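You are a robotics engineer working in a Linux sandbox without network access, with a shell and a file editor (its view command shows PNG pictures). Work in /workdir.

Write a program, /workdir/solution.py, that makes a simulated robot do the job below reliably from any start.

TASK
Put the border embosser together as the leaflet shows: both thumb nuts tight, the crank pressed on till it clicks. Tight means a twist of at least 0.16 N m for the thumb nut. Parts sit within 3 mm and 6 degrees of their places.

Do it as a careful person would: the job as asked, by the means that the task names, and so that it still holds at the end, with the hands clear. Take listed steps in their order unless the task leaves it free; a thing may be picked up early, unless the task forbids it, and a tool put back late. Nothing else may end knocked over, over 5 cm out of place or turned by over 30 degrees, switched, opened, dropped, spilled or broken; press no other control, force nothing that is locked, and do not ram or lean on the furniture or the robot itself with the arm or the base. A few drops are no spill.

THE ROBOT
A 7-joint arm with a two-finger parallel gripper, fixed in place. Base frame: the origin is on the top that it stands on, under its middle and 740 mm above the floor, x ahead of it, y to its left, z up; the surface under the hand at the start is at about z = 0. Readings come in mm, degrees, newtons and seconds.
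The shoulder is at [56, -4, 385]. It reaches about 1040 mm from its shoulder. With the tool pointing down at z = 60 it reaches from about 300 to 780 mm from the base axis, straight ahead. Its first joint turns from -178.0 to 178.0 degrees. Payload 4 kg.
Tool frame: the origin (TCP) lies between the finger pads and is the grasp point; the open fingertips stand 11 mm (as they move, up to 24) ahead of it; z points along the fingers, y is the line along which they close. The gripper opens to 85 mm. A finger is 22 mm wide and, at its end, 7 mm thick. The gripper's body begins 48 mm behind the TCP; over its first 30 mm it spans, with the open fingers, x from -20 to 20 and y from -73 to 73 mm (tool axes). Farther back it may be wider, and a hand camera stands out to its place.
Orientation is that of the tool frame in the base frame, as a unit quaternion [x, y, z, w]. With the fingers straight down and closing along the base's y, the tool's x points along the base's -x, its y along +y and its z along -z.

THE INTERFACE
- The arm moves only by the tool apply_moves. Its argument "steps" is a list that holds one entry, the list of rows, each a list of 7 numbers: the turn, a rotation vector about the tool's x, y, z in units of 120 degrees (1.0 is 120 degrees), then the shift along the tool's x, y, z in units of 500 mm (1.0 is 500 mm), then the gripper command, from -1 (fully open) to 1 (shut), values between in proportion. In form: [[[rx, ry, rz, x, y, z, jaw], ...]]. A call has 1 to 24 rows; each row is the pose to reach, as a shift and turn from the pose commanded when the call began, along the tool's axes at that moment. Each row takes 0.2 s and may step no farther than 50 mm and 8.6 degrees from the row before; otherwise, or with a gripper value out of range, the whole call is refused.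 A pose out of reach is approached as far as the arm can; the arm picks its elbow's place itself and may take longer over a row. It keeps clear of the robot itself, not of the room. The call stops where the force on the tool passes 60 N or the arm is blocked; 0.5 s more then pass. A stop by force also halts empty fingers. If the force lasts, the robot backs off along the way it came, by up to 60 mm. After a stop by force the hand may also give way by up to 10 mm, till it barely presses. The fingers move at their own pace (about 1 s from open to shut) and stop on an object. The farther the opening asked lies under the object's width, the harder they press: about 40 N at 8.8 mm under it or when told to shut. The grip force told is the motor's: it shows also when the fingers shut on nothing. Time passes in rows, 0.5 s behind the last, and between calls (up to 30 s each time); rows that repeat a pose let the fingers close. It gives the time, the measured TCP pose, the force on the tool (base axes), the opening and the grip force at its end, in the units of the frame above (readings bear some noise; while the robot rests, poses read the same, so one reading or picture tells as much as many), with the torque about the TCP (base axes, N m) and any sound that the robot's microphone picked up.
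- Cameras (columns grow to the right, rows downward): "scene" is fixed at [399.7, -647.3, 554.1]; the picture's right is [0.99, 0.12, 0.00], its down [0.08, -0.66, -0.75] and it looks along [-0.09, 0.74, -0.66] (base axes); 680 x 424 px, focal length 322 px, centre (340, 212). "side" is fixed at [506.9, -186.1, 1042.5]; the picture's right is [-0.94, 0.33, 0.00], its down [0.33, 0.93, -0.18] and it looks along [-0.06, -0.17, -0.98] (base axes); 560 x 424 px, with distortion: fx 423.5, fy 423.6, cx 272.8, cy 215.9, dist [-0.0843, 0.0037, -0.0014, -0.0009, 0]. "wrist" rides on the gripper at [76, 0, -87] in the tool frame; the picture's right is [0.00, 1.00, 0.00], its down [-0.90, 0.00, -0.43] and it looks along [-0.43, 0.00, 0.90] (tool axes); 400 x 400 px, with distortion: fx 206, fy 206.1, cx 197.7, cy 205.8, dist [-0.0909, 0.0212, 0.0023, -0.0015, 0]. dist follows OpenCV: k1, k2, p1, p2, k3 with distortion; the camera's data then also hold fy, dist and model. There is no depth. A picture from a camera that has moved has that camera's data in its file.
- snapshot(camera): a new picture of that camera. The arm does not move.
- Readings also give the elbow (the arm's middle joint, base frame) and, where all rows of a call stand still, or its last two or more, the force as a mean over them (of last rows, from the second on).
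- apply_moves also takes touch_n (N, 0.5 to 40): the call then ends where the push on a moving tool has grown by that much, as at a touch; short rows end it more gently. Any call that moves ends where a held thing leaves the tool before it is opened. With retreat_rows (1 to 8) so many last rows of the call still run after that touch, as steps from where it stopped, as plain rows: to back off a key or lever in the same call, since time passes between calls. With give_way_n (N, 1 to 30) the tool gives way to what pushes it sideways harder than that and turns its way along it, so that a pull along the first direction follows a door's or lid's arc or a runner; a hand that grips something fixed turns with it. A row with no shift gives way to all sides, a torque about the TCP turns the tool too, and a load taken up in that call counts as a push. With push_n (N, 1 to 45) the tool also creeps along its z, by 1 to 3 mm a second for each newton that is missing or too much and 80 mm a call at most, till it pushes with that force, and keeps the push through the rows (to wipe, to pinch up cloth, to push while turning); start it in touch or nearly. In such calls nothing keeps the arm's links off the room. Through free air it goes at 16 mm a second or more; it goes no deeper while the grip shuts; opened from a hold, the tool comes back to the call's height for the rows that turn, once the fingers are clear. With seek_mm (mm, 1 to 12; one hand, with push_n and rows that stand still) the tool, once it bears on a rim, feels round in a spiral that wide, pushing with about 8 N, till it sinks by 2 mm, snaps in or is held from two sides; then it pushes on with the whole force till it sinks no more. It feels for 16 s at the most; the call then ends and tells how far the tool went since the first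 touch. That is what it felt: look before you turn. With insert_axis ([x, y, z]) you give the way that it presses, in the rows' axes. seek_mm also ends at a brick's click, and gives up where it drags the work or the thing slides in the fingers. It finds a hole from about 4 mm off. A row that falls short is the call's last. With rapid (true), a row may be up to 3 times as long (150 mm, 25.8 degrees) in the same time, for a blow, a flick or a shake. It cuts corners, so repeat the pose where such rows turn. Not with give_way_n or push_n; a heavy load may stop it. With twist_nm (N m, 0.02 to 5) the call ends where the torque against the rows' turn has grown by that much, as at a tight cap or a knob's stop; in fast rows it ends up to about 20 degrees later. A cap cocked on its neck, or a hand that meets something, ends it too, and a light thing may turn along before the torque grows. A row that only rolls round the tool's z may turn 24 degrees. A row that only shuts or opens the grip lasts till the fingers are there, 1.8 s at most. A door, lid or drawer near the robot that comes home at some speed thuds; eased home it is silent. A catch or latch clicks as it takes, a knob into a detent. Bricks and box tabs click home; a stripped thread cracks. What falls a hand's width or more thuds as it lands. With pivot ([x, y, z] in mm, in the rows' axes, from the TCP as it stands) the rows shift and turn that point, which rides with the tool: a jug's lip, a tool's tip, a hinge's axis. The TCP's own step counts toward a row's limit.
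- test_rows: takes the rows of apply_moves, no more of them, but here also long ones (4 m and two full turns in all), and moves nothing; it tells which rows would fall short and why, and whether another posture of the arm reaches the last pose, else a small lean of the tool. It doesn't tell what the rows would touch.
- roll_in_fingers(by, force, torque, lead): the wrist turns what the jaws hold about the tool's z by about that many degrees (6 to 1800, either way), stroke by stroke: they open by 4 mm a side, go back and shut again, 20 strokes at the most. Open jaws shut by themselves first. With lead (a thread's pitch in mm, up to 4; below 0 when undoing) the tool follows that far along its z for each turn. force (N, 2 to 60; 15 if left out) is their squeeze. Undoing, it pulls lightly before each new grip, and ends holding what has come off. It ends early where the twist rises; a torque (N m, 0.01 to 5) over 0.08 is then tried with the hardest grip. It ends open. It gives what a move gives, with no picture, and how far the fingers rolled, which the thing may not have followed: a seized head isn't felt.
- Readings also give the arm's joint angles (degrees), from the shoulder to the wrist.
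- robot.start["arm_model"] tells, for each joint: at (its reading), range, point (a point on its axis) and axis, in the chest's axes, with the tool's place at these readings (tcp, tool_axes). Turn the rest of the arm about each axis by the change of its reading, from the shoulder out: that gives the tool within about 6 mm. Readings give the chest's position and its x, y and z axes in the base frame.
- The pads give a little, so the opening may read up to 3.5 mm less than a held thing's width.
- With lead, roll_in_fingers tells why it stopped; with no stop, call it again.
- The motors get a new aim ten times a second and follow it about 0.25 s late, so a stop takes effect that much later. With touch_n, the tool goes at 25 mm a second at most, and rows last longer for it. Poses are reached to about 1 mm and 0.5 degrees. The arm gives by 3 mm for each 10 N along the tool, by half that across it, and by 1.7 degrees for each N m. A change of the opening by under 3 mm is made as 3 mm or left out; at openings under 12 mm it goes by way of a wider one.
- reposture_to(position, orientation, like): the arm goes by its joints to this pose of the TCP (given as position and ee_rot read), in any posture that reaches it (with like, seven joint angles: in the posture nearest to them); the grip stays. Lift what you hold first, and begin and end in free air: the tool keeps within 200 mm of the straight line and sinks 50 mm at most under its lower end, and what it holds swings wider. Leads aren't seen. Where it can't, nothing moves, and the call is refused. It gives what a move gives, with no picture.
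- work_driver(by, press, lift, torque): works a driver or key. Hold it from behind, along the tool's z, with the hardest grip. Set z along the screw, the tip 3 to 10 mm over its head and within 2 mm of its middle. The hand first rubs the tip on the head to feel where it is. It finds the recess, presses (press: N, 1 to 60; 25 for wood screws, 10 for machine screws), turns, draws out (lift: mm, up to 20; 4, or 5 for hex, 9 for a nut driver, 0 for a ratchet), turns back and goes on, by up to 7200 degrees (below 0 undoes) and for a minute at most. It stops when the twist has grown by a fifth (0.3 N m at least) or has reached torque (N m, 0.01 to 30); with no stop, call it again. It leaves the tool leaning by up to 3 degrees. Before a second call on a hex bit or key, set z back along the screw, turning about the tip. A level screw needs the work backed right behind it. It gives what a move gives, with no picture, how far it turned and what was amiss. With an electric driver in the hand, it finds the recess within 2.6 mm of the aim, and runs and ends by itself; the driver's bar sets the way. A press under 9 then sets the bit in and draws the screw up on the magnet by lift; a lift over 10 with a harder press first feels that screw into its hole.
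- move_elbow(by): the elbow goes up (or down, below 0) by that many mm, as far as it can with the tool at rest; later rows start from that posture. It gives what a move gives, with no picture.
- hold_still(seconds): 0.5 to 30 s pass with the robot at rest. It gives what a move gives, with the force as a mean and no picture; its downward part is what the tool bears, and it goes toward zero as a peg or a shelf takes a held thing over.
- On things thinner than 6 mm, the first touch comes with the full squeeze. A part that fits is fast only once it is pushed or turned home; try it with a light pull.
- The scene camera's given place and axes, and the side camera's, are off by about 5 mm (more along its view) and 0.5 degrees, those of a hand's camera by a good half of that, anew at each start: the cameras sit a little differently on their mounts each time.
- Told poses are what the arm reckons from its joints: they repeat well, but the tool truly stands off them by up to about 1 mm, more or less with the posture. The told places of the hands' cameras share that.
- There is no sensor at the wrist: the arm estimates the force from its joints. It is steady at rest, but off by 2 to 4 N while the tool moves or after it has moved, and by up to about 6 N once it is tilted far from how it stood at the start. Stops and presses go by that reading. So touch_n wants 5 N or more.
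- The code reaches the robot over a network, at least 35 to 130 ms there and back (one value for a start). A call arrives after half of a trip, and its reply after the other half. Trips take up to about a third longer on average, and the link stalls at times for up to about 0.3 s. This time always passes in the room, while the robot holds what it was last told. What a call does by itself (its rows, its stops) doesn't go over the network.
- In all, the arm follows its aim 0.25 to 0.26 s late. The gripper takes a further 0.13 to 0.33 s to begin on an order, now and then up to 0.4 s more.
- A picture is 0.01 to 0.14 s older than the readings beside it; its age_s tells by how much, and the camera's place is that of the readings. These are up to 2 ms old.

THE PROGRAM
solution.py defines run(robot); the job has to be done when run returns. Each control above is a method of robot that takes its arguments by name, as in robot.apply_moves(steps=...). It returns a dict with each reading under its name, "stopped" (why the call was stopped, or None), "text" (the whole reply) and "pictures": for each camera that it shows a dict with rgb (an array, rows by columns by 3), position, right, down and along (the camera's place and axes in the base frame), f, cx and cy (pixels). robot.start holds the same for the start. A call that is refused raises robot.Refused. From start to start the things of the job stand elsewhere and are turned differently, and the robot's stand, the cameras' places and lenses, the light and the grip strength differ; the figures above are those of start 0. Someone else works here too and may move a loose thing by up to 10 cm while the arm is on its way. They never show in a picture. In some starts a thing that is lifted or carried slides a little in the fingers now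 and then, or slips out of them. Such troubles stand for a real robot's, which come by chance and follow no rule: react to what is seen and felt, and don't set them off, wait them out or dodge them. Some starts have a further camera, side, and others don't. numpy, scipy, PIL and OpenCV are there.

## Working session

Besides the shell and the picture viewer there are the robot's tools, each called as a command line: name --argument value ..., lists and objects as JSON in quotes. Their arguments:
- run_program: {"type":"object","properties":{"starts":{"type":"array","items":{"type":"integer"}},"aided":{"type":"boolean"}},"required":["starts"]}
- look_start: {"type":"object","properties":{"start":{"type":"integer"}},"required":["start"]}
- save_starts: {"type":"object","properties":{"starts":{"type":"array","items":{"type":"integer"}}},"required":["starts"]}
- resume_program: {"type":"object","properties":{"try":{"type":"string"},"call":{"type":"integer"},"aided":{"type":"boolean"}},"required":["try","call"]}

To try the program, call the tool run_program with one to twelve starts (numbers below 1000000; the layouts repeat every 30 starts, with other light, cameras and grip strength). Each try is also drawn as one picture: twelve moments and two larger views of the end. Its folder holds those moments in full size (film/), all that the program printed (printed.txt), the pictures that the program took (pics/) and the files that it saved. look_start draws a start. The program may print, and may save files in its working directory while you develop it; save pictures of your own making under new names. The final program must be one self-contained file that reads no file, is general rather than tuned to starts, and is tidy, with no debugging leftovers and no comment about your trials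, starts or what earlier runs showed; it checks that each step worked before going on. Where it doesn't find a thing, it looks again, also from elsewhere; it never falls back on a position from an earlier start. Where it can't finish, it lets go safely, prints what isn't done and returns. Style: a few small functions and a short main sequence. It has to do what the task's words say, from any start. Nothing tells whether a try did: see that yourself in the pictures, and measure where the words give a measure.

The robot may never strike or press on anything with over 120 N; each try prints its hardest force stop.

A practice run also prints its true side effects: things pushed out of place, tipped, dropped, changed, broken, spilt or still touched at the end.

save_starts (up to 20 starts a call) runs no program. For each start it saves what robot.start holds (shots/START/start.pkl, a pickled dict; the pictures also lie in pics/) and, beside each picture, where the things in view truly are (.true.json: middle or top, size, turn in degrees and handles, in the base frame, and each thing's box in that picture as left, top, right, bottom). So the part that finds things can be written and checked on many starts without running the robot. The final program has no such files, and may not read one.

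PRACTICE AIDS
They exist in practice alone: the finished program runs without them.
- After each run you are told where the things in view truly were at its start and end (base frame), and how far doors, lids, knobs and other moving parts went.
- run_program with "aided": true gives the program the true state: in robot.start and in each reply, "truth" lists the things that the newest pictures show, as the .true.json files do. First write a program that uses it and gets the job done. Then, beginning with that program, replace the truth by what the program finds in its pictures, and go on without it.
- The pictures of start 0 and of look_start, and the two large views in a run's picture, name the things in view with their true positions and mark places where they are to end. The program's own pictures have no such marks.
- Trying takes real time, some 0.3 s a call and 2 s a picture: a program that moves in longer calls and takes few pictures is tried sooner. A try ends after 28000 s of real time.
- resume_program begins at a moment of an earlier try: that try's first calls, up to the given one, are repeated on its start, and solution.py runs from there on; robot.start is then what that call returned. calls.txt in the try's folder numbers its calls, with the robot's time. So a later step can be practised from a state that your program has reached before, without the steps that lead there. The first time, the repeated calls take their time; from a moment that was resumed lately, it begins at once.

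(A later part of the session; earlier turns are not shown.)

```bash
cd /workdir && cat src/g_table.py && cat hooks.py && cat d42.py d31.py dev.py
```

```text
# ---------------------------------------------------------------- what is on the table

SURE = 0.35  # the share of a part that has to be seen for it to count as found


def find_kit(views):
    """Rough poses of the board with the base and the plate on it, the likeliest first."""
    for view in views:
        view.expect([])
    places = []
    for point in apart(spots(views, "teal", np.eye(4), np.arange(-300, 1000, 8), np.arange(-900, 900, 8), [24], 4), 15, 4):
        turns = [pose((*point[:2], MAT_TOP), (0, 0, yaw)) for yaw in range(0, 360, 15)]
        places.append(narrow_down(LAID_OUT, views, search(LAID_OUT, views, turns, grid(100, 10))[0], (30, 12)))
    return search(LAID_OUT, views, places, np.zeros((1, 3))) if places else []


class Table:
    """The things found so far, and where they are."""

    def __init__(self, frame):
        self.board, self.blocks, self.base = (Thing(shape, frame) for shape in (BOARD, BLOCKS, BASE))
        self.leaflet = Thing(LEAFLET_ROOM, frame)
        self.room = [Thing(WALL_TOPS, frame), Thing(ROBOT, np.eye(4))]
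        self.fitted, self.loose, self.shunned = {}, [Thing(PLATE, frame @ HOLDERS[0].place)], []

    @property
    def parts(self):
        return [*self.fitted.values(), *self.loose]

    @property
    def park(self):
        """A tool pose high over the kit."""
        out = (self.board.middle - SHOULDER) * (1, 1, 0)
        return downward(SHOULDER + unit(out) * np.clip(np.linalg.norm(out), 400, 560) - 45 * UP)

    def things(self, but=None):
        return [each for each in (self.board, self.blocks, self.base, self.leaflet, *self.room, *self.parts) if each is not but]

    def show(self, views, but=None):
        """Tells the views what else they hold."""
        for view in views:
            view.expect(self.things(but))

    def nearest_views(self, views, point, but=None):
        """Up to three views that show the point, the nearest first."""
        showing = [view for view in views if view.at(view.clear, view.project(point))
                   and not any(each.hides(point[None], view.pose[:3, 3])[0] for each in self.things(but))]
        return sorted(showing, key=lambda view: np.linalg.norm(view.pose[:3, 3] - point))[:3]

    def next_to(self, part):
        """The loose parts that lie within a finger's reach of this one, the nearest first."""
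        tree = cKDTree(apply(part.pose, part.shape.points)[:, :2])
        gaps = {each: tree.query(apply(each.pose, each.shape.points)[:, :2])[0].min() for each in self.loose if each is not part}
        return sorted((each for each in gaps if gaps[each] < 25), key=gaps.get)

    def missing(self, kind):
        """How many such parts are neither fitted nor clearly seen."""
        sure = [*self.fitted.values(), *(each for each in self.loose if each.share > SURE)]
        return max(0, STOCK[kind] - sum(each.shape is kind for each in sure))

    def mat_colour(self, views):
        points = apply(self.board.pose, BOARD.patches[:, :3])
        return np.median(np.vstack([view.at(view.image, pixels)[view.at(view.clear, pixels) > 0]
                                    for view in views for pixels in [view.project(points)]]), axis=0)

    def find_board(self, views):
        self.show(views, self.blocks)
        place = refine(BLOCKS, views, narrow_down(BLOCKS, views, self.board.pose, (30, 4), (6, 1)), LEVEL)
        self.board.pose = self.blocks.pose = place

    def find_leaflet(self, views):
        self.show(views, self.leaflet)
        lean = shift(z=-MAT_TOP) @ spin(x=63.2)
        place = narrow_down(LEAFLET, views, self.board.pose @ shift(y=150) @ lean, (100, 24), (40, 12), (12, 3))
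        self.leaflet = Thing(LEAFLET, refine(LEAFLET, views, place, LEVEL))

    def find_base(self, views):
        """Measures the base anew, with all that is fitted to it; tells whether the views show it."""
        self.show(views, self.base)
        best = Thing(BASE, refine(BASE, views, self.base.pose, LEVEL + np.eye(6) / 2, (3, 2, 1.5)))
        best.share = rate(BASE, views, best.pose)
        for stages in (((12, 8), (4, 2)), ((110, 40), (30, 12), (8, 3))):
            place = refine(BASE, views, narrow_down(BASE, views, self.base.pose, *stages), LEVEL)
            best = max(best, Thing(BASE, place, rate(BASE, views, place)), key=lambda each: each.share + 0.03 * (each is best))
            if best.share > 0.33:
                break
        self.base.share = best.share
        if best.share > 0.25:
            back, self.base.pose = inverse(self.base.pose), levelled(best.pose, MAT_TOP)
            for each in self.fitted.values():
                each.pose = self.base.pose @ back @ each.pose
        return best.share > 0.25

    def fit(self, kind, views, point, guesses=()):
        """The likeliest pose of such a part with its paint near the point; rest and upright are preferred."""
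        def best(rests, heights):
            return search(kind, views, shift(*point[:2]) @ rests, grid(40 if kind is PLATE else 18, 2, heights))

        def fitted(places, stiffness):
            places = [refine(kind, views, place, stiffness) for place in places]
            return sorted((Thing(kind, place, rate(kind, views, place)) for place in places), key=lambda each: -each.share)

        def worth(part):
            points = apply(part.pose, kind.points)
            buried = np.mean(points[:, 2] < np.minimum(ground.under(points), MAT_TOP) - 2.5)
            return part.share - buried + 0.05 * (part in lying) + 0.025 * (tilt_of(part.pose) < 1)
        ground = Relief([self.board, self.blocks, self.base, *self.fitted.values()], point, 1, count=int(2 * kind.radius) + 20)
        floors = ground.levels()
        lying = fitted([place for rests in kind.lies for floor in floors for place in best(rests, [floor])[:2]], LEVEL)
        heights = floors + [MAT_TOP / 2] * (0 in floors and MAT_TOP in floors)
        seeds = [best(rests, heights)[0] for rests in kind.leans + kind.lies[1:] * (heights != floors)]
        return max(lying + fitted([*guesses, *(each.pose for each in lying[:2]), *seeds], FREE), key=worth)

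    def may_hold(self, point):
        """Whether a part can be at this point: not behind the leaflet, and high up only over the base."""
        aside, _, before = apply(inverse(self.leaflet.pose), point)
        return (abs(aside) > 225 or before > 0) and (point[2] < 60 or np.linalg.norm((point - self.base.middle)[:2]) < 90)

    def shuns(self, tool):
        """Whether a step has failed with the hand standing much like this."""
        return any(np.linalg.norm((each - tool)[:2, 3]) < 45 and np.linalg.norm(turn_of(inverse(each) @ tool)) < 10
                   for each in self.shunned)

    def near_wall(self, point):
        return apply(inverse(self.board.pose), point)[0] > WALL - 180

    def by_the_mat(self, point):
        return (abs(apply(inverse(self.board.pose), point) - BOARD.middle)[:2] < (370, 175)).all()

    def candidates(self, views):
        """What may be the missing parts, the likeliest first."""
        self.show(views)
        parts = []
        for kind in filter(self.missing, STOCK):
            points = spots(views, kind.paint, self.board.pose, np.arange(-560, 560, 3), np.arange(-240, 340, 3),
                           (16, 28, 52, 84), 8 if kind is PLATE else 1.7)
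            for inside, spare in ((True, 6), (False, 3)):
                some = [point for point in points if self.may_hold(point) and self.by_the_mat(point) == inside]
                for point in apart(some, 15, self.missing(kind) + spare):
                    near = self.nearest_views(views, point)
                    parts += [self.fit(kind, near, point)] if near else []
        return sorted((each for each in parts if each.share > 0.12), key=lambda each: -each.share)

    def is_new(self, part):
        """Whether the part is clear of the base and the known parts."""
        return ((abs(apply(inverse(self.base.pose), part.middle)) > (82, 46, 13.5)).any()
                and self.may_hold(part.middle * (1, 1, 0))
                and all(np.linalg.norm(part.middle - each.middle) > 13 for each in self.parts))

    def review(self, part, views):
        """Fits a loose part anew, or forgets it; tells whether it is there."""
        self.show(views, part)
        found = self.fit(part.shape, views, apply(part.pose, part.shape.mark), [part.pose])
        part.pose, part.share = found.pose, found.share
        self.loose.remove(part)
        if part.share > 0.22 and self.is_new(part):
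            self.loose.append(part)
        return part in self.loose

    def is_gone(self, part, views):
        """Whether the views show the part's place well, and little of the part in it."""
        views = self.nearest_views(views, part.middle, part)
        if not views:
            return False
        self.show(views, part)
        place = refine(part.shape, views, part.pose, LEVEL + np.eye(6), (2, 1.5))
        found, shown, _ = sum(view.rate(part.shape, place) for view in views)
        return shown > 800 and found < 0.12 * shown

    def sits(self, part, views):
        """Whether the part is at its place, and not a little above it."""
        self.show(views, part)
        kind = part.shape
        places = [refine(kind, views, shift(z=lift) @ part.pose, LEVEL * 0.1 + FREE, (3, 2, 1.5)) for lift in (0, 6)]
        share, raised = (rate(kind, views, place) for place in places)
        return share > max(0.18, raised - 0.05) and np.linalg.norm(apply(places[0], kind.middle) - part.middle) < 2.8

    def free_spots(self, part):
        """Level poses on the mat, in its axes, with room all round and within easy reach."""
        points = apply(self.board.pose, lattice(range(-300, 301, 10), range(-160, 61, 10), [0]))
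        others = np.vstack([apply(each.pose, each.shape.points)
                            for each in (self.blocks, self.base, *self.loose) if each is not part])
        room = cKDTree(others[:, :2]).query(points[:, :2])[0]
        worth = (np.minimum(room, 60) - abs(np.linalg.norm((points - SHOULDER)[:, :2], axis=1) - 470) / 12
                 - np.linalg.norm(points - part.middle, axis=1) / 40)
        points = [points[k] for k in np.argsort(-worth) if room[k] > part.shape.radius + 8]
        return [inverse(self.board.pose) @ pose(point, (0, 0, heading(point - SHOULDER))) for point in apart(points, 60, 3)]


def find_held(kind, view, tool, held):
    """Where a part lies in the fingers (tool axes), given where it lay; it may have slid down."""
    stiffness = np.diag((1.5, 2, 0.7, 10, 1.5, 10)) @ np.kron(np.eye(2), tool[:3, :3].T)
    slid = search(kind, [view], [tool @ held], lattice([0], [0], np.arange(-12, 4, 1.0)))[0]
    places = [refine(kind, [view], place, stiffness, (2.5, 2, 1.5)) for place in (tool @ held, slid)]
    shares = [rate(kind, [view], place) + bonus for place, bonus in zip(places, (0.03, 0))]
    return inverse(tool) @ places[np.argmax(shares)]




# ================= development hooks
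import builtins,pickle,time,traceback,os
np.set_printoptions(precision=1,suppress=True,linewidth=220)
def wrap(a): return (a+180)%360-180
def log(*a): builtins.print(*a,file=open('log.txt','a'))
class G: calls=0; truth=[]; w=None; t=0; pics=0; last=None
NAMES={n:v for n,v in list(globals().items()) if isinstance(v,Shape)}
def nm(shape): return next(n for n,v in NAMES.items() if v is shape)
def side(r):
    w=apply(pose(r['position'],Rotation.from_quat(r['ee_rot']).as_matrix()),WRIST); return (r['elbow']-SHOULDER)@np.cross(UP,unit((w-SHOULDER)*(1,1,0)))
class Spy:
    def __init__(s,r): s.r=r; s.start=r.start; s.Refused=r.Refused
    def __getattr__(s,n):
        def f(**k):
            G.calls+=1
            try: r=getattr(s.r,n)(**k)
            except s.Refused as e: log(f'  #{G.calls} REFUSED',n,e); raise
            G.t=r.get('time_s',G.t)
            if n=='snapshot': G.truth=r.get('truth',[])
            ex={a:b for a,b in r.items() if a not in ('time_s','position','ee_rot','wrist_force','moment','opening','finger_force','joint angles','elbow','chest position','chest axes','text','pictures','truth','stopped','mean force','stops so far') and 'hardest press' not in a and 'joints allow' not in a and 'stopped in' not in a}
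            if 'elbow' in r and G.w and G.w.table:
                e=apply(inverse(G.w.table.board.pose),r['elbow'])
                if e[0]>570 and e[2]<680 or e[1]>400 and e[2]<400: log(f'  #{G.calls} ELBOW',e,r['joint angles'])
            if n=='test_rows':
                if 'every row' not in r['text']: log(f'  #{G.calls} test:',r['text'][:200].replace('\n',' '))
            elif n!='snapshot' and (ex or n=='reposture_to' or r.get('stopped') and 'as much as was asked' not in r['stopped'] and 'torque grew' not in r['stopped']): log(f'  #{G.calls}',n,{a:b for a,b in k.items() if a in('touch_n','push_n','twist_nm')},(r.get('stopped') or '')[:90],ex,'F',r.get('wrist_force'))
            return r
        return f
def tru(part):
    key={'BRASS':'brass','RUBBER':'rubber'}.get(nm(part.shape),nm(part.shape).lower())
    c=[t for t in G.truth if key in t['name']]
    if not c: return ''
    t=min(c,key=lambda t:np.linalg.norm(t['centre']-part.middle)); return f" [err {part.middle-t['centre']} t{t['tilt']}]"
def desc(p): return f"{nm(p.shape)} {apply(inverse(G.w.table.base.pose),p.middle)} t{tilt_of(p.pose):.0f} s{p.share:.2f}"+tru(p)
def state():
    w=G.w; t=w.table; f=lambda x:(nm(x.shape),x.pose,x.share)
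    return dict(mount=w.camera.mount,gains=w.camera.gains,jaws=w.arm.jaws,calls=G.calls,table=t and dict(board=f(t.board),blocks=f(t.blocks),base=f(t.base),leaflet=f(t.leaflet),loose=[f(p) for p in t.loose],fitted={k:f(p) for k,p in t.fitted.items()}))
def restore(d):
    f=lambda x:Thing(NAMES[x[0]],x[1],x[2]); d=d['table']; t=Table(d['board'][1])
    t.board,t.blocks,t.base,t.leaflet=(f(d[k]) for k in('board','blocks','base','leaflet')); t.loose=[f(x) for x in d['loose']]; t.fitted={k:f(x) for k,x in d['fitted'].items()}; return t
def hook(owner,name,after=None,before=None):
    old=owner[name] if isinstance(owner,dict) else getattr(owner,name)
    def new(*a,**k):
        if before: before(*a,**k)
        try: r=old(*a,**k)
        except Failed as e:
            if not getattr(e,'seen',0): log(f'  #{G.calls} FAILED in {name}: {e}; pos',G.w.arm.pose[:3,3],'op',G.w.arm.opening); e.seen=1
            raise
        if after: after(r,*a,**k)
        return r
    if isinstance(owner,dict): owner[name]=new
    else: setattr(owner,name,new)
def saw(v,w):
    v.n=G.calls; pickle.dump(dict(pic={**v.picture,'rgb':cv2.imencode('.png',v.picture['rgb'])[1]},pose=w.arm.pose,opening=w.arm.opening,truth=G.truth,state=state()),open(f'v{G.calls:04d}.pk','wb'))
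def mark(tag):
    def f(w,n=''): pickle.dump(state(),open(f's{G.calls:04d}.pk','wb')); log(f'#{G.calls} t{G.t:.0f} cpu{time.process_time():.0f} == {tag} {n}')
    return f
def planned(pl,table,part,seat,j):
    if not pl: return log("  NO PLAN",desc(part))
    g=pl.put.goal; log(f"  plan {'seat' if g.host is table.base else 'stage %s t%.0f'%(g.seat.place[:3,3],tilt_of(g.seat.place))} cost {pl.cost:.1f} w{pl.width} tip {apply(pl.grip,(0,0,tip_depth(pl.width)))} lean {180-tilt_of(part.pose@pl.pick.turn@pl.grip):.0f}/{180-tilt_of(g.seat.place@pl.put.turn@pl.grip):.0f} gaps {pl.pick.gap}/{pl.put.gap}")
gl=globals()
hook(Worker,'look',saw)
for n in ('travel','put','move_part','locate','find_table','check_base'): hook(Worker,n)
hook(gl,'advance')
hook(Worker,'learn_camera',lambda r,w:log('  base',w.table.base.pose[:3,3],'%.1f'%heading(w.table.base.pose[:3,0]),'mount',w.camera.mount[:3,3],turn_of(w.camera.mount),'gains',w.camera.gains.round(2).tolist()))
hook(Worker,'take_stock',lambda r,w:log('  stock:',*[desc(p).split(' [err')[0]+';' for p in w.table.loose],'MISSING',[k.name for k in STOCK if w.table.missing(k)],'leaflet',(inverse(w.table.board.pose)@w.table.leaflet.pose)[:3,3]),mark('stock'))
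hook(Table,'review',lambda r,t,p,v:log(f'  #{G.calls} review',desc(p),'' if r else 'REJECTED'))
hook(Table,'is_gone',lambda r,t,p,v:r and log(f'  #{G.calls} GONE',desc(p)))
_rate=rate
def rate(shape,views,place):
    r=_rate(shape,views,place); G.rated=[*G.rated[-1:],(r,place)]; return r
G.rated=[]
def sat(r,t,p,v):
    s,pl=G.rated[0]; log(f'  #{G.calls} sits',r,apply(pl,p.shape.middle)-p.middle,'s%.2f'%s,'raised %.2f'%G.rated[1][0],tru(p),'base %.2f'%t.base.share)
hook(Table,'sits',sat)
def fb0(t,v): G.b0=t.base.pose
def fb(r,t,v):
    d=inverse(G.b0)@t.base.pose
    if t.base.share<0.36 or distance(d,np.eye(4))>1.5 or abs(heading(d[:3,0]))>1: log(f'  #{G.calls} BASE',r,len(v),'s%.2f'%t.base.share,d[:2,3],'%.1f'%heading(d[:3,0]),[(np.round(apply(inverse(t.base.pose),x['centre'])[:2],1),round(wrap(x['yaw']-heading(t.base.pose[:3,0])),1)) for x in G.truth if x['name']=='embosser base'])
hook(Table,'find_base',fb,fb0)
hook(Worker,'pick',lambda r,w,p,pl:log(f'  #{G.calls} picked off',(r-inverse(pl.grip))[:3,3],'op',w.arm.opening,w.arm.reply['finger_force']))
hook(gl,'find_held',lambda r,k,v,tool,h:log(f'  #{G.calls} held change',(r-h)[:3,3],'%.1f'%turn_of(r@inverse(h))[1],tru(Thing(k,tool@r))))
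hook(Worker,'lower',lambda r,w,tool,seat,aside:log(f'  #{G.calls} lower',r,w.arm.pose[:3,3]-tool[:3,3]))
hook(gl,'plan_move',planned)
hook(gl,'fill_seat',None,mark('fill_seat'))
for n in ('tighten','press_crank'): hook(gl,n,None,lambda w,k,n=n:mark(n)(w,k))
_init=Worker.__init__
def init(s,robot): _init(s,robot); G.w=s
Worker.__init__=init
def print(*a): log(*a); builtins.print(*a)
_run=run
def run(robot):
    try: _run(Spy(robot))
    except Exception: log(traceback.format_exc())
    log(f'#{G.calls} t{G.t:.0f} cpu{time.process_time():.0f} end')
exec(open('dev.py').read())
t=restore(load('runs/032_start170/s0230.pk'))
part=[p for p in t.loose if p.shape is GUIDE][0]
for k in range(4):
    pl=plan_move(t,part,SEATS[5],lambda:0); g=pl.put.goal
    tool=part.pose@pl.pick.turn@pl.grip
    print('seat' if g.host is t.base else 'stage',round(pl.cost,1),pl.width,apply(pl.grip,(0,0,tip_depth(pl.width))),180-tilt_of(tool),roll_of(tool),tool[:3,3],tool[:3,2],apply(tool,EYE),apply(tool,WRIST))
    t.shunned.append(tool)
import re
L=open('runs/031_start149/log.txt').read(); n=re.search(r'#(\d+) t\d+ cpu\d+ == fill_seat 13',L)[1]
t=restore(load(f'runs/031_start149/s{int(n):04d}.pk'))
part=[p for p in t.loose if p.shape is CRANK][0]
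for k in range(4):
    pl=plan_move(t,part,SEATS[13],lambda:0); g=pl.put.goal
    tool=g.host.pose@g.seat.place@pl.put.turn@pl.grip
    print('seat' if g.host is t.base else 'stage',g.seat.place[:3,3],tilt_of(g.seat.place),round(pl.cost,1),pl.width,180-tilt_of(part.pose@pl.pick.turn@pl.grip),180-tilt_of(tool))
    t.shunned.append(tool)
# Monte Carlo of crank plans over layouts
from dev import *
from d13 import table_for
rng=np.random.default_rng(int(sys.argv[3]) if len(sys.argv)>3 else 0)
def settle(kind,P):
    t=tilt_of(P)
    if t>170: return shift(z=-1.5)@P
    if t>45: return nudged(kind,P,np.r_[rng.normal(0,1,2),-1.5-2*(t>95),unit(np.cross(UP,P[:3,2]))*(90-t)+(0,0,rng.normal(0,2))])
    return P
def chain(W,part,seat):
    o=''
    for k in range(5):
        pl=plan_move(W,part,seat,lambda:0)
        if not pl: return o+' NONE'
        g=pl.put.goal; tp=part.pose@pl.pick.turn@pl.grip; part.pose=settle(part.shape,g.host.pose@g.seat.place)
        tip=apply(pl.grip,(0,0,tip_depth(pl.width)))
        o+=f" {'D' if g.host is W.base else 'U' if tilt_of(part.pose)<20 else 'L'}{180-tilt_of(tp):.0f}/{180-tilt_of(g.seat.place@pl.put.turn@pl.grip):.0f} w{pl.width}"+(f" y{tip[1]:.0f}z{tip[2]:.0f}" if part.shape is CRANK else '')+(f" g{pl.pick.gap}" if pl.pick.gap<7 else '')+(f" G{pl.put.gap}" if pl.put.gap<7 else '')+';'
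        if g.host is W.base: return o
    return o+' LOOP'
def advance(W,upto):
    for n,seat in enumerate(SEATS[:upto]):
        part=min((p for p in W.loose if p.shape is seat.kind),key=lambda p:tilt_of(p.pose))
        part.pose=W.base.pose@seat.place@shift(z=-8.2*(seat.kind is NUT)); W.loose.remove(part); W.fitted[n]=part
def layout(s):
    W=table_for(s); W.loose.pop(0); return W
if __name__=='__main__':
  for s in range(int(sys.argv[1]),int(sys.argv[2])):
    W=layout(s); advance(W,13); part=W.loose[0]; t0=time.time()
    m=apply(inverse(W.board.pose),part.middle); floor=8*(m[2]>6 or m[1]>-213)
    R=CRANK.resting(spin(z=heading(part.pose[:3,2]))@spin(y=90)@spin(z=86 if part.pose[2,1]>0 else 274)); R[:2,3]+=(part.middle-apply(R,CRANK.middle))[:2]; R[2,3]+=floor; part.pose=R
    print(s,m.round(),'sh',apply(inverse(W.board.pose),SHOULDER)[:2].round(),chain(W,part,SEATS[13]),'%.0fs'%(time.time()-t0),flush=True)
import pickle,glob,os,time,sys
from mont import mont
for _f in sorted(glob.glob('/workdir/src/[a-w]_*.py')): exec(compile(open(_f).read(),_f,'exec'))
np.set_printoptions(precision=2,suppress=True,linewidth=200)
def load(f): return pickle.load(open(f,'rb'))
def mkview(f,cam):
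    d=load(f); return View(d['pic'],cam,d['pose'],d['opening'])
def setup(run):
    T=load(run+'/all.tru'); pl=[t for t in T if t['name']=='bridge plate'][0]
    base=pose([*pl['centre'][:2],8],[0,0,pl['yaw']])@shift(y=102)
    d=load(run+'/cal1.pkl'); cam=Camera(d['pic'],d['pose'][:3,3])
    base=calibrate(cam,[mkview(f'{run}/cal{k}.pkl',cam) for k in range(3)],base)
    return T,cam,base
def crop(view,shape,place,size=250,half=None,text='',extra=()):
    _,q,_,_=view.lines(shape,place); c=(q.min(0)+q.max(0))/2; h=half or max(np.ptp(q,axis=0).max()*.7,12); sc=size/2/h
    im=cv2.warpAffine(view.picture['rgb'][...,::-1],np.array([[sc,0,-sc*(c[0]-h)],[0,sc,-sc*(c[1]-h)]]),(size,size),flags=cv2.INTER_CUBIC)
    for u,ok in zip((q-c+h)*sc,view.at(view.clear,q)): cv2.circle(im,tuple(np.round(u).astype(int)),1,(0,255,0) if ok else (0,0,255),-1)
    for i,l in enumerate(text.split('\n')): cv2.putText(im,l,(2,12+13*i),0,.42,(0,255,255))
    return im
RUNS=sorted(glob.glob('/workdir/runs/00[89]_*'))
SH={'bush':BUSH,'nut':NUT,'brass':BRASS,'rubber':RUBBER,'guide':GUIDE,'sleeve':SLEEVE,'plate':PLATE,'crank':CRANK}
def kind_of(t):
    k=[s for s in SH if s in t['name']]; return k[0] if k else None
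def setup2(run):
    f=run+'/setup.pk'
    if os.path.exists(f): return load(f)
    T,cam,base=setup(run); cam2=Camera(*(lambda d:(d['pic'],d['pose'][:3,3]))(load(run+'/cal1.pkl')))
    m0=cam2.mount; V=[mkview(g,cam2) for g in sorted(glob.glob(run+'/cal*.pkl')+glob.glob(run+'/hi*.pkl')+glob.glob(run+'/lo*.pkl'))]
    base=calibrate(cam2,V,base); pickle.dump((T,cam2.mount,base),open(f,'wb')); return T,cam2.mount,base
def rig(run):
    T,m,base=setup2(run); d=load(run+'/cal1.pkl'); cam=Camera(d['pic'],d['pose'][:3,3]); cam.mount=m; return T,cam,base
NAMES={n:v for n,v in list(globals().items()) if isinstance(v,Shape)}
def nm(shape): return next(n for n,v in NAMES.items() if v is shape)
def restore(d):
    f=lambda x:Thing(NAMES[x[0]],x[1],x[2]); d=d['table']; t=Table(d['board'][1])
    t.board,t.blocks,t.base,t.leaflet=(f(d[k]) for k in('board','blocks','base','leaflet')); t.loose=[f(x) for x in d['loose']]; t.fitted={k:f(x) for k,x in d['fitted'].items()}; return t
def vload(f,cam=None):
    d=load(f); pic={**d['pic'],'rgb':cv2.imdecode(d['pic']['rgb'],1)}
    if cam is None: cam=Camera(pic,d['pose'][:3,3]); cam.mount=d['state']['mount']; cam.gains=d['state']['gains']
    v=View(pic,cam,d['pose'],d['opening']); v.d=d; v.tool=d['pose']; v.n=int(f[-7:-3]); return v
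def views_of(run,a=0,b=99999): return [vload(f) for f in sorted(glob.glob(run+'/v*.pk')) if a<=int(f[-7:-3])<=b]
def sheet(V,cols=4,size=400,things=None,out='v/a.png'):
    ims=[]
    for v in V:
        im=cv2.resize(v.picture['rgb'][...,::-1],(size,size),interpolation=cv2.INTER_CUBIC)
        for t in (things or []):
            if apply(inverse(v.pose),t.middle)[2]>20:
                for q in v.lines(t.shape,t.pose)[1]: cv2.circle(im,tuple(np.round((q+.5)*size/400).astype(int)),0,(0,255,0),-1)
        cv2.putText(im,str(v.n),(3,14),0,.5,(0,255,255)); ims.append(im)
    ims+=[ims[0]*0]*(-len(ims)%cols); cv2.imwrite(out,np.vstack([np.hstack(ims[k:k+cols]) for k in range(0,len(ims),cols)]))
```

```bash
cd /workdir && ls runs | tail -15 && sed -n 170,222p runs/034_start204/calls.txt | cut -c1-160; tail -3 runs/034_start204/calls.txt | cut -c1-160; cat runs/034_start204/printed.txt; cat pv.py; cat d13.py | head -40
```

```text
033_start191
033_start192
033_start209
034_start187
034_start190
034_start194
034_start195
034_start196
034_start198
034_start199
034_start201
034_start204
034_start206
034_start207
034_start208
170 244.8 s snapshot
171 245.0 s test_rows
172 246.7 s apply_moves
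173 247.8 s hold_still
174 248.0 s snapshot
175 250.8 s test_rows
176 252.5 s apply_moves
177 253.7 s hold_still
178 253.9 s snapshot
179 255.4 s apply_moves
180 258.3 s apply_moves
181 259.6 s apply_moves
182 260.7 s apply_moves
183 260.8 s test_rows
184 262.3 s apply_moves
185 263.8 s apply_moves
186 265.2 s apply_moves
187 265.5 s test_rows
188 268.1 s apply_moves
189 269.3 s hold_still
190 269.4 s snapshot
191 269.6 s test_rows
192 271.4 s apply_moves
193 272.6 s hold_still
194 272.7 s snapshot
195 273.9 s test_rows
196 276.9 s apply_moves
197 278.1 s hold_still
198 278.2 s snapshot
199 278.5 s test_rows
200 280.6 s apply_moves
201 281.7 s hold_still
202 281.8 s snapshot
203 282.2 s test_rows
204 284.5 s apply_moves
205 285.6 s hold_still
206 285.7 s snapshot
207 286.0 s test_rows
208 288.4 s apply_moves
209 289.5 s hold_still
210 289.7 s snapshot
211 289.9 s test_rows
212 292.8 s apply_moves
213 293.9 s hold_still
214 294.1 s snapshot
215 294.3 s test_rows
216 296.5 s apply_moves
217 297.7 s hold_still
218 297.8 s snapshot
219 298.1 s test_rows
220 300.8 s apply_moves
221 301.9 s hold_still
222 302.0 s snapshot
1213 1580.0 s apply_moves
1214 1581.3 s apply_moves
1215 1585.0 s reposture_to
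The embosser is not finished: the brass roller is not in its place: there is no way to take the brass roller
import cv2,glob,numpy as np,sys
run,a,b=sys.argv[1],int(sys.argv[2]),int(sys.argv[3]); num=lambda f:int(f.split('/')[-1].split('_')[0])
fs=[f for f in sorted(glob.glob(run+'/pics/*wrist.png'),key=num) if a<=num(f)<=b][:8]
ims=[]
for f in fs:
    im=cv2.imread(f); cv2.putText(im,f.split('/')[-1],(3,14),0,.5,(0,255,255)); ims.append(im)
ims+=[ims[0]*0]*(-len(ims)%4)
cv2.imwrite('v/a.png',np.vstack([np.hstack(ims[k:k+4]) for k in range(0,len(ims),4)]))
from dev import *
import json
def table_for(s):
    T={}
    for f in glob.glob(f'shots/{s}/pics/*.true.json'):
        for t in json.load(open(f))['things']: T[t['name'],tuple(t['centre'])]=t
    T=list(T.values()); pl=[t for t in T if 'plate' in t['name']][0]
    B=pose([*pl['centre'][:2],8],[0,0,pl['yaw']])@shift(y=102); W=Table(B); W.leaflet=Thing(LEAFLET,B@shift(0,170,-8)@spin(x=63.2))
    for t in T:
        if 'leaflet' in t['name']: W.leaflet.pose=pose((*t['centre'][:2],0),(0,0,t['yaw']))@shift(y=-96)@spin(x=63.2)
        k=kind_of(t)
        if k:
            K=SH[k]; R=spin(z=t['yaw'])@(spin(x=t['tilt'])@spin(z=4) if k in('crank',) else spin(y=t['tilt']))
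            P=shift(*t['centre'])@R@shift(*-K.middle)
            if t['tilt']==0: P[2,3]=t['foot_top_z'][0]
            W.loose.append(Thing(K,P))
    return W
for s in map(int,sys.argv[1:] if __name__=='__main__' else []):
    W=table_for(s); o=f'== {s}'; t0=time.time()
    for seat in SEATS:
        part=min((p for p in W.loose if p.shape is seat.kind),key=lambda p:tilt_of(p.pose)); o+=f' | {seat.kind.name.split()[-1][:5]} t{tilt_of(part.pose):.0f}:'
        for k in range(4):
            pl=plan_move(W,part,seat,lambda:0)
            if not pl: o+=' NONE'; break
            g=pl.put.goal; tp=part.pose@pl.pick.turn@pl.grip; part.pose=g.host.pose@g.seat.place
            if tilt_of(part.pose)>170: part.pose=shift(z=-1.5)@part.pose
            elif tilt_of(part.pose)>45: part.pose=nudged(seat.kind,part.pose,np.r_[0,0,-1.5-2*(tilt_of(part.pose)>95),unit(np.cross(UP,part.pose[:3,2]))*(90-tilt_of(part.pose))])
            tip=apply(pl.grip,(0,0,tip_depth(pl.width)))
            o+=f" {'D' if g.host is W.base else 'U' if tilt_of(part.pose)<1 else 'L'}{180-tilt_of(pl.grip):.0f}"+(f"/{180-tilt_of(tp):.0f}" if abs(tilt_of(tp)-tilt_of(pl.grip))>1 else '')+f" z{tip[2]:.0f}"+(f" g{pl.pick.gap}" if pl.pick.gap<7 else '')+(f" G{pl.put.gap}" if pl.put.gap<7 else '')
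            if g.host is W.base: break
        part.pose=W.base.pose@seat.place@shift(z=-8.2*(seat.kind is NUT)); W.loose.remove(part); W.fitted[len(W.fitted)]=part
    o='|'.join(x for x in o.split('|') if '=' in x or 'U' in x or 'L' in x or 'NONE' in x)
    print(o,'%.0fs'%(time.time()-t0),flush=True)
```

```bash
cd /workdir && cat src/a_head.py src/e_arm.py src/f_room.py
```

```text
"""Assembles the border embosser as its leaflet shows.

Parts are found by fitting their shapes to the edges in the wrist camera's pictures. A part that
lies askew or cannot be taken from straight above is first stood upright at a free place.
Lengths are in mm, angles in degrees, poses are 4 x 4 matrices.
"""
import collections
import contextlib
import functools
import itertools

import cv2
import numpy as np
from scipy.ndimage import maximum_filter1d
from scipy.spatial import cKDTree
from scipy.spatial.transform import Rotation

UP = np.array([0.0, 0.0, 1.0])
MAT_COLOUR = (85, 100, 122)
PALETTE = {  # each paint's colours from shade to highlight, where the mat looks like MAT_COLOUR
    "mat": [(42, 50, 62), MAT_COLOUR, (115, 135, 162)],
    "wood": [(100, 85, 62), (208, 181, 136), (290, 255, 195)],
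    "block": [(52, 41, 31), (113, 84, 58), (208, 160, 110), (270, 215, 150)],
    "teal": [(35, 54, 54), (114, 146, 138), (185, 230, 217)],
    "red": [(55, 18, 24), (115, 36, 48), (150, 80, 86), (195, 140, 142)],
    "bronze": [(46, 42, 42), (42, 30, 19), (95, 58, 28), (180, 116, 60), (235, 175, 100), (300, 260, 170)],
    "brass": [(58, 55, 38), (75, 65, 30), (150, 105, 35), (215, 172, 77), (290, 270, 160)],
    "dark": [(15, 16, 18), (47, 46, 46), (78, 76, 76)],
    "pale": [(100, 100, 100), (170, 168, 164), (300, 300, 295)],
    "steel": [(100, 98, 95), (180, 175, 170), (300, 300, 300)],
}
PAINTS = list(PALETTE)


class Failed(Exception):
    """A step did not work."""


# ---------------------------------------------------------------- poses

def pose(place=(0, 0, 0), turn=(0, 0, 0)):
    """Pose from a place and a rotation vector or matrix."""
    out = np.eye(4)
    turn = np.asarray(turn, float)
    out[:3, :3] = turn if turn.ndim == 2 else cv2.Rodrigues(np.radians(turn))[0]
    out[:3, 3] = place
    return out


def shift(x=0, y=0, z=0):
    return pose((x, y, z))


def spin(x=0, y=0, z=0):
    return pose(turn=(x, y, z))


def inverse(frame):
    return pose(-frame[:3, :3].T @ frame[:3, 3], frame[:3, :3].T)


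def apply(frame, points):
    return np.asarray(points, float) @ frame[:3, :3].T + frame[:3, 3]


def turn_of(frame):
    return Rotation.from_matrix(frame[:3, :3]).as_rotvec(degrees=True)


def unit(vector):
    return vector / (np.linalg.norm(vector, axis=-1, keepdims=True) + 1e-12)


def heading(vector):
    return np.degrees(np.arctan2(vector[1], vector[0]))


def tilt_of(frame):
    return np.degrees(np.arccos(np.clip(frame[2, 2], -1, 1)))


def distance(a, b):
    return np.linalg.norm(a[:3, 3] - b[:3, 3])


def levelled(frame, height):
    return pose((*frame[:2, 3], height), (0, 0, heading(frame[:3, 0])))


def axes(y, z):
    """Rotation matrix with this z axis and its y axis as near as can be to the given one."""
    z = unit(np.asarray(z, float))
    x = unit(np.cross(y, z))
    return np.column_stack([x, np.cross(z, x), z])


# ---------------------------------------------------------------- the arm

SHOULDER = np.array([60.0, 0.0, 385.0])
UPPER_ARM, FOREARM, OPEN = 421.0, 314.0, 85.0
WRIST, EYE = (0, 0, -309), (76, 0, -87)  # in tool axes
CRUISE, CARRY = 100.0, 35.0  # least heights on the way, empty and with a part


def tip_depth(opening):
    """How far the fingertips stand ahead of the TCP."""
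    return min(24.0, np.sqrt(57.15 ** 2 - (opening / 2 - 5.3) ** 2) - 32.4)


def hand_boxes(opening):
    """Boxes round the fingers (the first eight), the gripper's body, the wrist and the cameras."""
    half, tip = opening / 2, tip_depth(opening)
    finger = [((-11, half, tip - 20), (11, half + 8, tip)),
              ((-12, half, tip - 40), (12, half + 15, tip - 20)),
              ((-16, half + 2, tip - 58), (16, half + 30, tip - 38)),
              ((-20, max(0, half - 14), -78), (20, max(half + 31, 58), tip - 56))]
    other = [((a[0], -b[1], a[2]), (b[0], -a[1], b[2])) for a, b in finger]
    body = [((-20, -45, -78), (20, 45, -48)), ((-40, -45, -140), (40, 45, -72)), ((-48, -48, -360), (48, 48, -125)),
            ((35, -16, -120), (100, 16, -80)), ((-65, -20, -125), (-35, 20, -85)), ((35, -52, -155), (80, 52, -112))]
    return np.array(finger + other + body, float)


def bearing(place):
    return heading(place[:3, 3] - SHOULDER)


def downward(point, roll=0.0):
    """Tool pose with the fingers straight down and the last joint at about this angle."""
    return pose(point, (0, 0, heading(SHOULDER - point) + roll)) @ spin(y=180)


def elbow_for(tool):
    """Where the elbow will be: high up, and swung to the side that the hand leans to."""
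    span = apply(tool, WRIST) - SHOULDER
    length, side = np.linalg.norm(span), unit(np.cross(UP, span))
    along = (UPPER_ARM ** 2 - FOREARM ** 2 + length ** 2) / (2 * length)
    rise = unit(np.cross(span / length, side) - 1.6 * side * (side @ tool[:3, 2]))
    return SHOULDER + span / length * along + rise * np.sqrt(max(UPPER_ARM ** 2 - along ** 2, 0))


def roll_of(tool):
    """How far the tool is rolled from the middle of the last joint's range."""
    out = unit((apply(tool, WRIST) - SHOULDER) * (1, 1, 0))
    middle = axes(np.cross(out, UP), tool[:3, 2])
    return -heading(middle.T @ tool[:3, 0])


def reachable(tool):
    """Whether the arm takes this pose with its elbow up."""
    wrist = apply(tool, WRIST)
    span = wrist - SHOULDER
    return (262 < np.linalg.norm(span) < 715 and np.linalg.norm(span[:2]) > 200 and abs(roll_of(tool)) < 140
            and unit(wrist - elbow_for(tool)) @ tool[:3, 2] > -0.25)


def part_way(start, goal, share):
    """A pose on the straight way; the roll never passes through the last joint's end."""
    roll = roll_of(goal) - roll_of(start)
    swing = turn_of(inverse(start) @ goal @ spin(z=roll))
    return pose(start[:3, 3] * (1 - share) + goal[:3, 3] * share,
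                (start @ spin(*swing * share) @ spin(z=-roll * share))[:3, :3])


def between(start, goal, step=45.0, turn=8.0):
    """Poses on the straight way to the goal, no farther apart than step and turn."""
    angle = 11 * np.linalg.norm(turn_of(inverse(start) @ part_way(start, goal, 0.1)))
    count = int(np.ceil(max(1, distance(start, goal) / step, angle / turn)))
    return [part_way(start, goal, k / count) for k in range(1, count + 1)]


def thinned(poses, step, turn=8.0):
    """Rows along a chain of poses, each as long as step and turn allow."""
    fine = [each for a, b in zip(poses, poses[1:]) for each in between(a, b, step / 4, turn / 4)]
    rows = [poses[0]]
    for this, following in zip(fine, fine[1:]):
        if distance(rows[-1], following) > step or np.linalg.norm(turn_of(inverse(rows[-1]) @ following)) > turn:
            rows.append(this)
    return rows[1:] + [poses[-1]]


class Arm:
    """Moves the robot to poses in its base frame and keeps its last readings."""

    def __init__(self, robot):
        self.robot, self.jaws, self.heard = robot, OPEN, []
        self.read(robot.start)

    def read(self, reply):
        self.reply, self.opening = reply, reply["opening"]
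        self.heard.append(str(reply.get("heard")))
        self.pose = pose(reply["position"], Rotation.from_quat(reply["ee_rot"]).as_matrix())

    @property
    def holding(self):
        return self.opening > self.jaws + 4 and self.reply["finger_force"] > 5

    @property
    def twisted(self):
        """Whether the elbow has swung out or the wrist has flipped."""
        joints = self.reply["joint angles"]
        return abs(joints[2]) > 60 or abs(joints[4]) > 110

    def steps(self, poses):
        """Rows for these poses; their turns run on past half a circle."""
        rows, turn = [], np.zeros(3)
        for each in inverse(self.pose) @ np.array(poses):
            short = turn_of(each)
            turn = min(short, short - 360 * unit(short), key=lambda option: np.linalg.norm(option - turn))
            rows.append(np.r_[turn / 120, each[:3, 3] / 500, np.clip(1 - 2 * self.jaws / OPEN, -1, 1)].tolist())
        return [rows]

    def can_follow(self, poses):
        some = [poses[round(k)] for k in np.linspace(0, len(poses) - 1, min(24, len(poses)))]
        return "every row" in self.robot.test_rows(steps=self.steps(some))["text"]

    def follow(self, poses, **options):
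        """Goes through the poses; tells whether nothing stopped it."""
        rows = list(poses)
        while rows:
            rows[:1] = between(self.pose, rows[0], 49, 8.5)
            self.read(self.robot.apply_moves(steps=self.steps(rows[:24]), **options))
            if self.reply["stopped"]:
                return False
            rows = rows[24:]
        return True

    def move(self, goal, step=45.0, **options):
        return self.follow(between(self.pose, goal, step), **options)

    def feel(self, goal, step):
        """Moves gently to the goal, unless it meets something twice; tells whether it got there."""
        for _ in range(2):
            self.follow(between(self.pose, goal, step) + [goal], touch_n=8)
            if distance(self.pose, goal) < 2 or "blocked" in (self.reply["stopped"] or ""):
                break
        return distance(self.pose, goal) < 2

    def rise(self, height, step=45.0):
        return self.move(shift(z=height) @ self.pose, step)

    def grip(self, opening):
        self.jaws = opening
        self.follow([self.pose])

    def screw(self, angle, torque):
        """Rolls the thing between the fingers down its thread; tells whether the torque stopped it."""
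        self.read(self.robot.roll_in_fingers(by=angle, torque=torque, lead=PITCH))
        self.jaws = self.opening
        return "torque" in (self.reply["stopped"] or "")

    def settle(self):
        self.read(self.robot.hold_still(seconds=0.5))

    def raise_elbow(self):
        with contextlib.suppress(self.robot.Refused):
            self.read(self.robot.move_elbow(by=300))

    def recentre(self, tool):
        """Goes high up to this upright pose, in the plain posture: elbow up, wrist unflipped."""
        self.rise(max(0, tool[2, 3] - self.pose[2, 3]))
        for _ in range(2):
            try:
                return self.read(self.robot.reposture_to(
                    position=tool[:3, 3].tolist(), orientation=Rotation.from_matrix(tool[:3, :3]).as_quat().tolist(),
                    like=[float(bearing(tool)), 25, 0, 90, 0, 65, float(roll_of(tool))]))
            except self.robot.Refused:
                self.move(tool)


# ---------------------------------------------------------------- room to move

@functools.cache
def hand_points(opening):
    """Points all over the hand, in tool axes."""
    boxes = [Box(*(low + high)[:2] / 2, *(high - low)[:2], low[2], high[2]) for low, high in hand_boxes(opening)]
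    return np.vstack([surface(box, gap) for box, gap in zip(boxes, (3, 5, 8, 8) * 2 + (10,) * 6)])


class Relief:
    """The height of the things round a point, each grown sideways by a margin."""

    def __init__(self, things, centre, margin, cell=1.0, count=800):
        self.corner, self.cell, self.count = np.asarray(centre)[:2] - cell * count / 2, cell, count
        heights = np.zeros(count * count, np.float32)
        for each in things:
            if np.linalg.norm((each.middle - centre)[:2]) < each.shape.radius + cell * count / 2:
                points = apply(each.pose, each.shape.skin)
                np.maximum.at(heights, self.cells(points[:, 0], points[:, 1]), points[:, 2].astype(np.float32))
        heights = heights.reshape(count, count)
        heights[[0, -1]] = heights[:, [0, -1]] = 0
        self.heights = cv2.dilate(heights, disc(margin / cell))

    def cells(self, x, y):
        row, column = (np.clip((value - low) / self.cell, 0, self.count - 1).astype(int)
                       for value, low in zip((x, y), self.corner))
        return row * self.count + column

    def under(self, points):
        return self.heights.take(self.cells(points[..., 0], points[..., 1]))

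    def levels(self):
        """The heights of the flats on which a thing could lie."""
        levels, counts = np.unique(np.round(self.heights[4:-4, 4:-4] * 2) / 2, return_counts=True)
        return levels[counts > 50].tolist()

    def clearance(self, points):
        """The least height of the points above the relief; they run along the last axis but one."""
        return (points[..., 2] - self.under(points)).min(-1)


def about_shoulder(angle):
    return shift(*SHOULDER) @ spin(z=angle) @ shift(*-SHOULDER)


def way_over(relief, start, goal, load, lowest):
    """Poses that swing round the shoulder from above the start to above the goal.

    They keep the load's points clear of the relief and no lower than lowest, and rise and sink only once.
    """
    first, last = bearing(start), bearing(goal)
    ends = about_shoulder(-first) @ start, about_shoulder(-last) @ goal
    count = int(max(len(between(*ends, 20, 6)), abs(last - first) / 2, 2))
    way = [about_shoulder(first + share * (last - first)) @ part_way(*ends, share) for share in np.linspace(0, 1, count + 1)]
    points = np.array([apply(each, load) for each in way])
    lifts = np.maximum(12 - relief.clearance(points), lowest - points[..., 2].min(1))
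    needs = np.array([each[2, 3] for each in way]) + lifts
    ramp = needs - lifts
    needs = np.maximum(maximum_filter1d(needs, 5), ramp)
    heights = np.minimum(np.maximum.accumulate(needs), np.maximum.accumulate(needs[::-1])[::-1])
    return [shift(z=height - each[2, 3]) @ each for each, height in zip(way, heights)]
```

```bash
cd /workdir && ls runs/034_start204/pics | grep png | sed -n 40,70p | tr '\n' ' '; ls runs/034_start204; python3 pv.py runs/034_start204 198 240
```

```text
1064_wrist.png 1068_wrist.png 1072_wrist.png 1076_wrist.png 1080_wrist.png 1084_wrist.png 1088_wrist.png 108_wrist.png 1092_wrist.png 1096_wrist.png 1100_wrist.png 1104_wrist.png 1108_wrist.png 1113_wrist.png 1117_wrist.png 1121_wrist.png 1125_wrist.png 1129_wrist.png 1133_wrist.png 1137_wrist.png 1141_wrist.png 1145_wrist.png 1149_wrist.png 1153_wrist.png 1157_wrist.png 1161_wrist.png 1166_wrist.png 116_wrist.png 1170_wrist.png 1174_wrist.png 1178_wrist.png calls.txt
film
film.png
pics
printed.txt
solution.py
```

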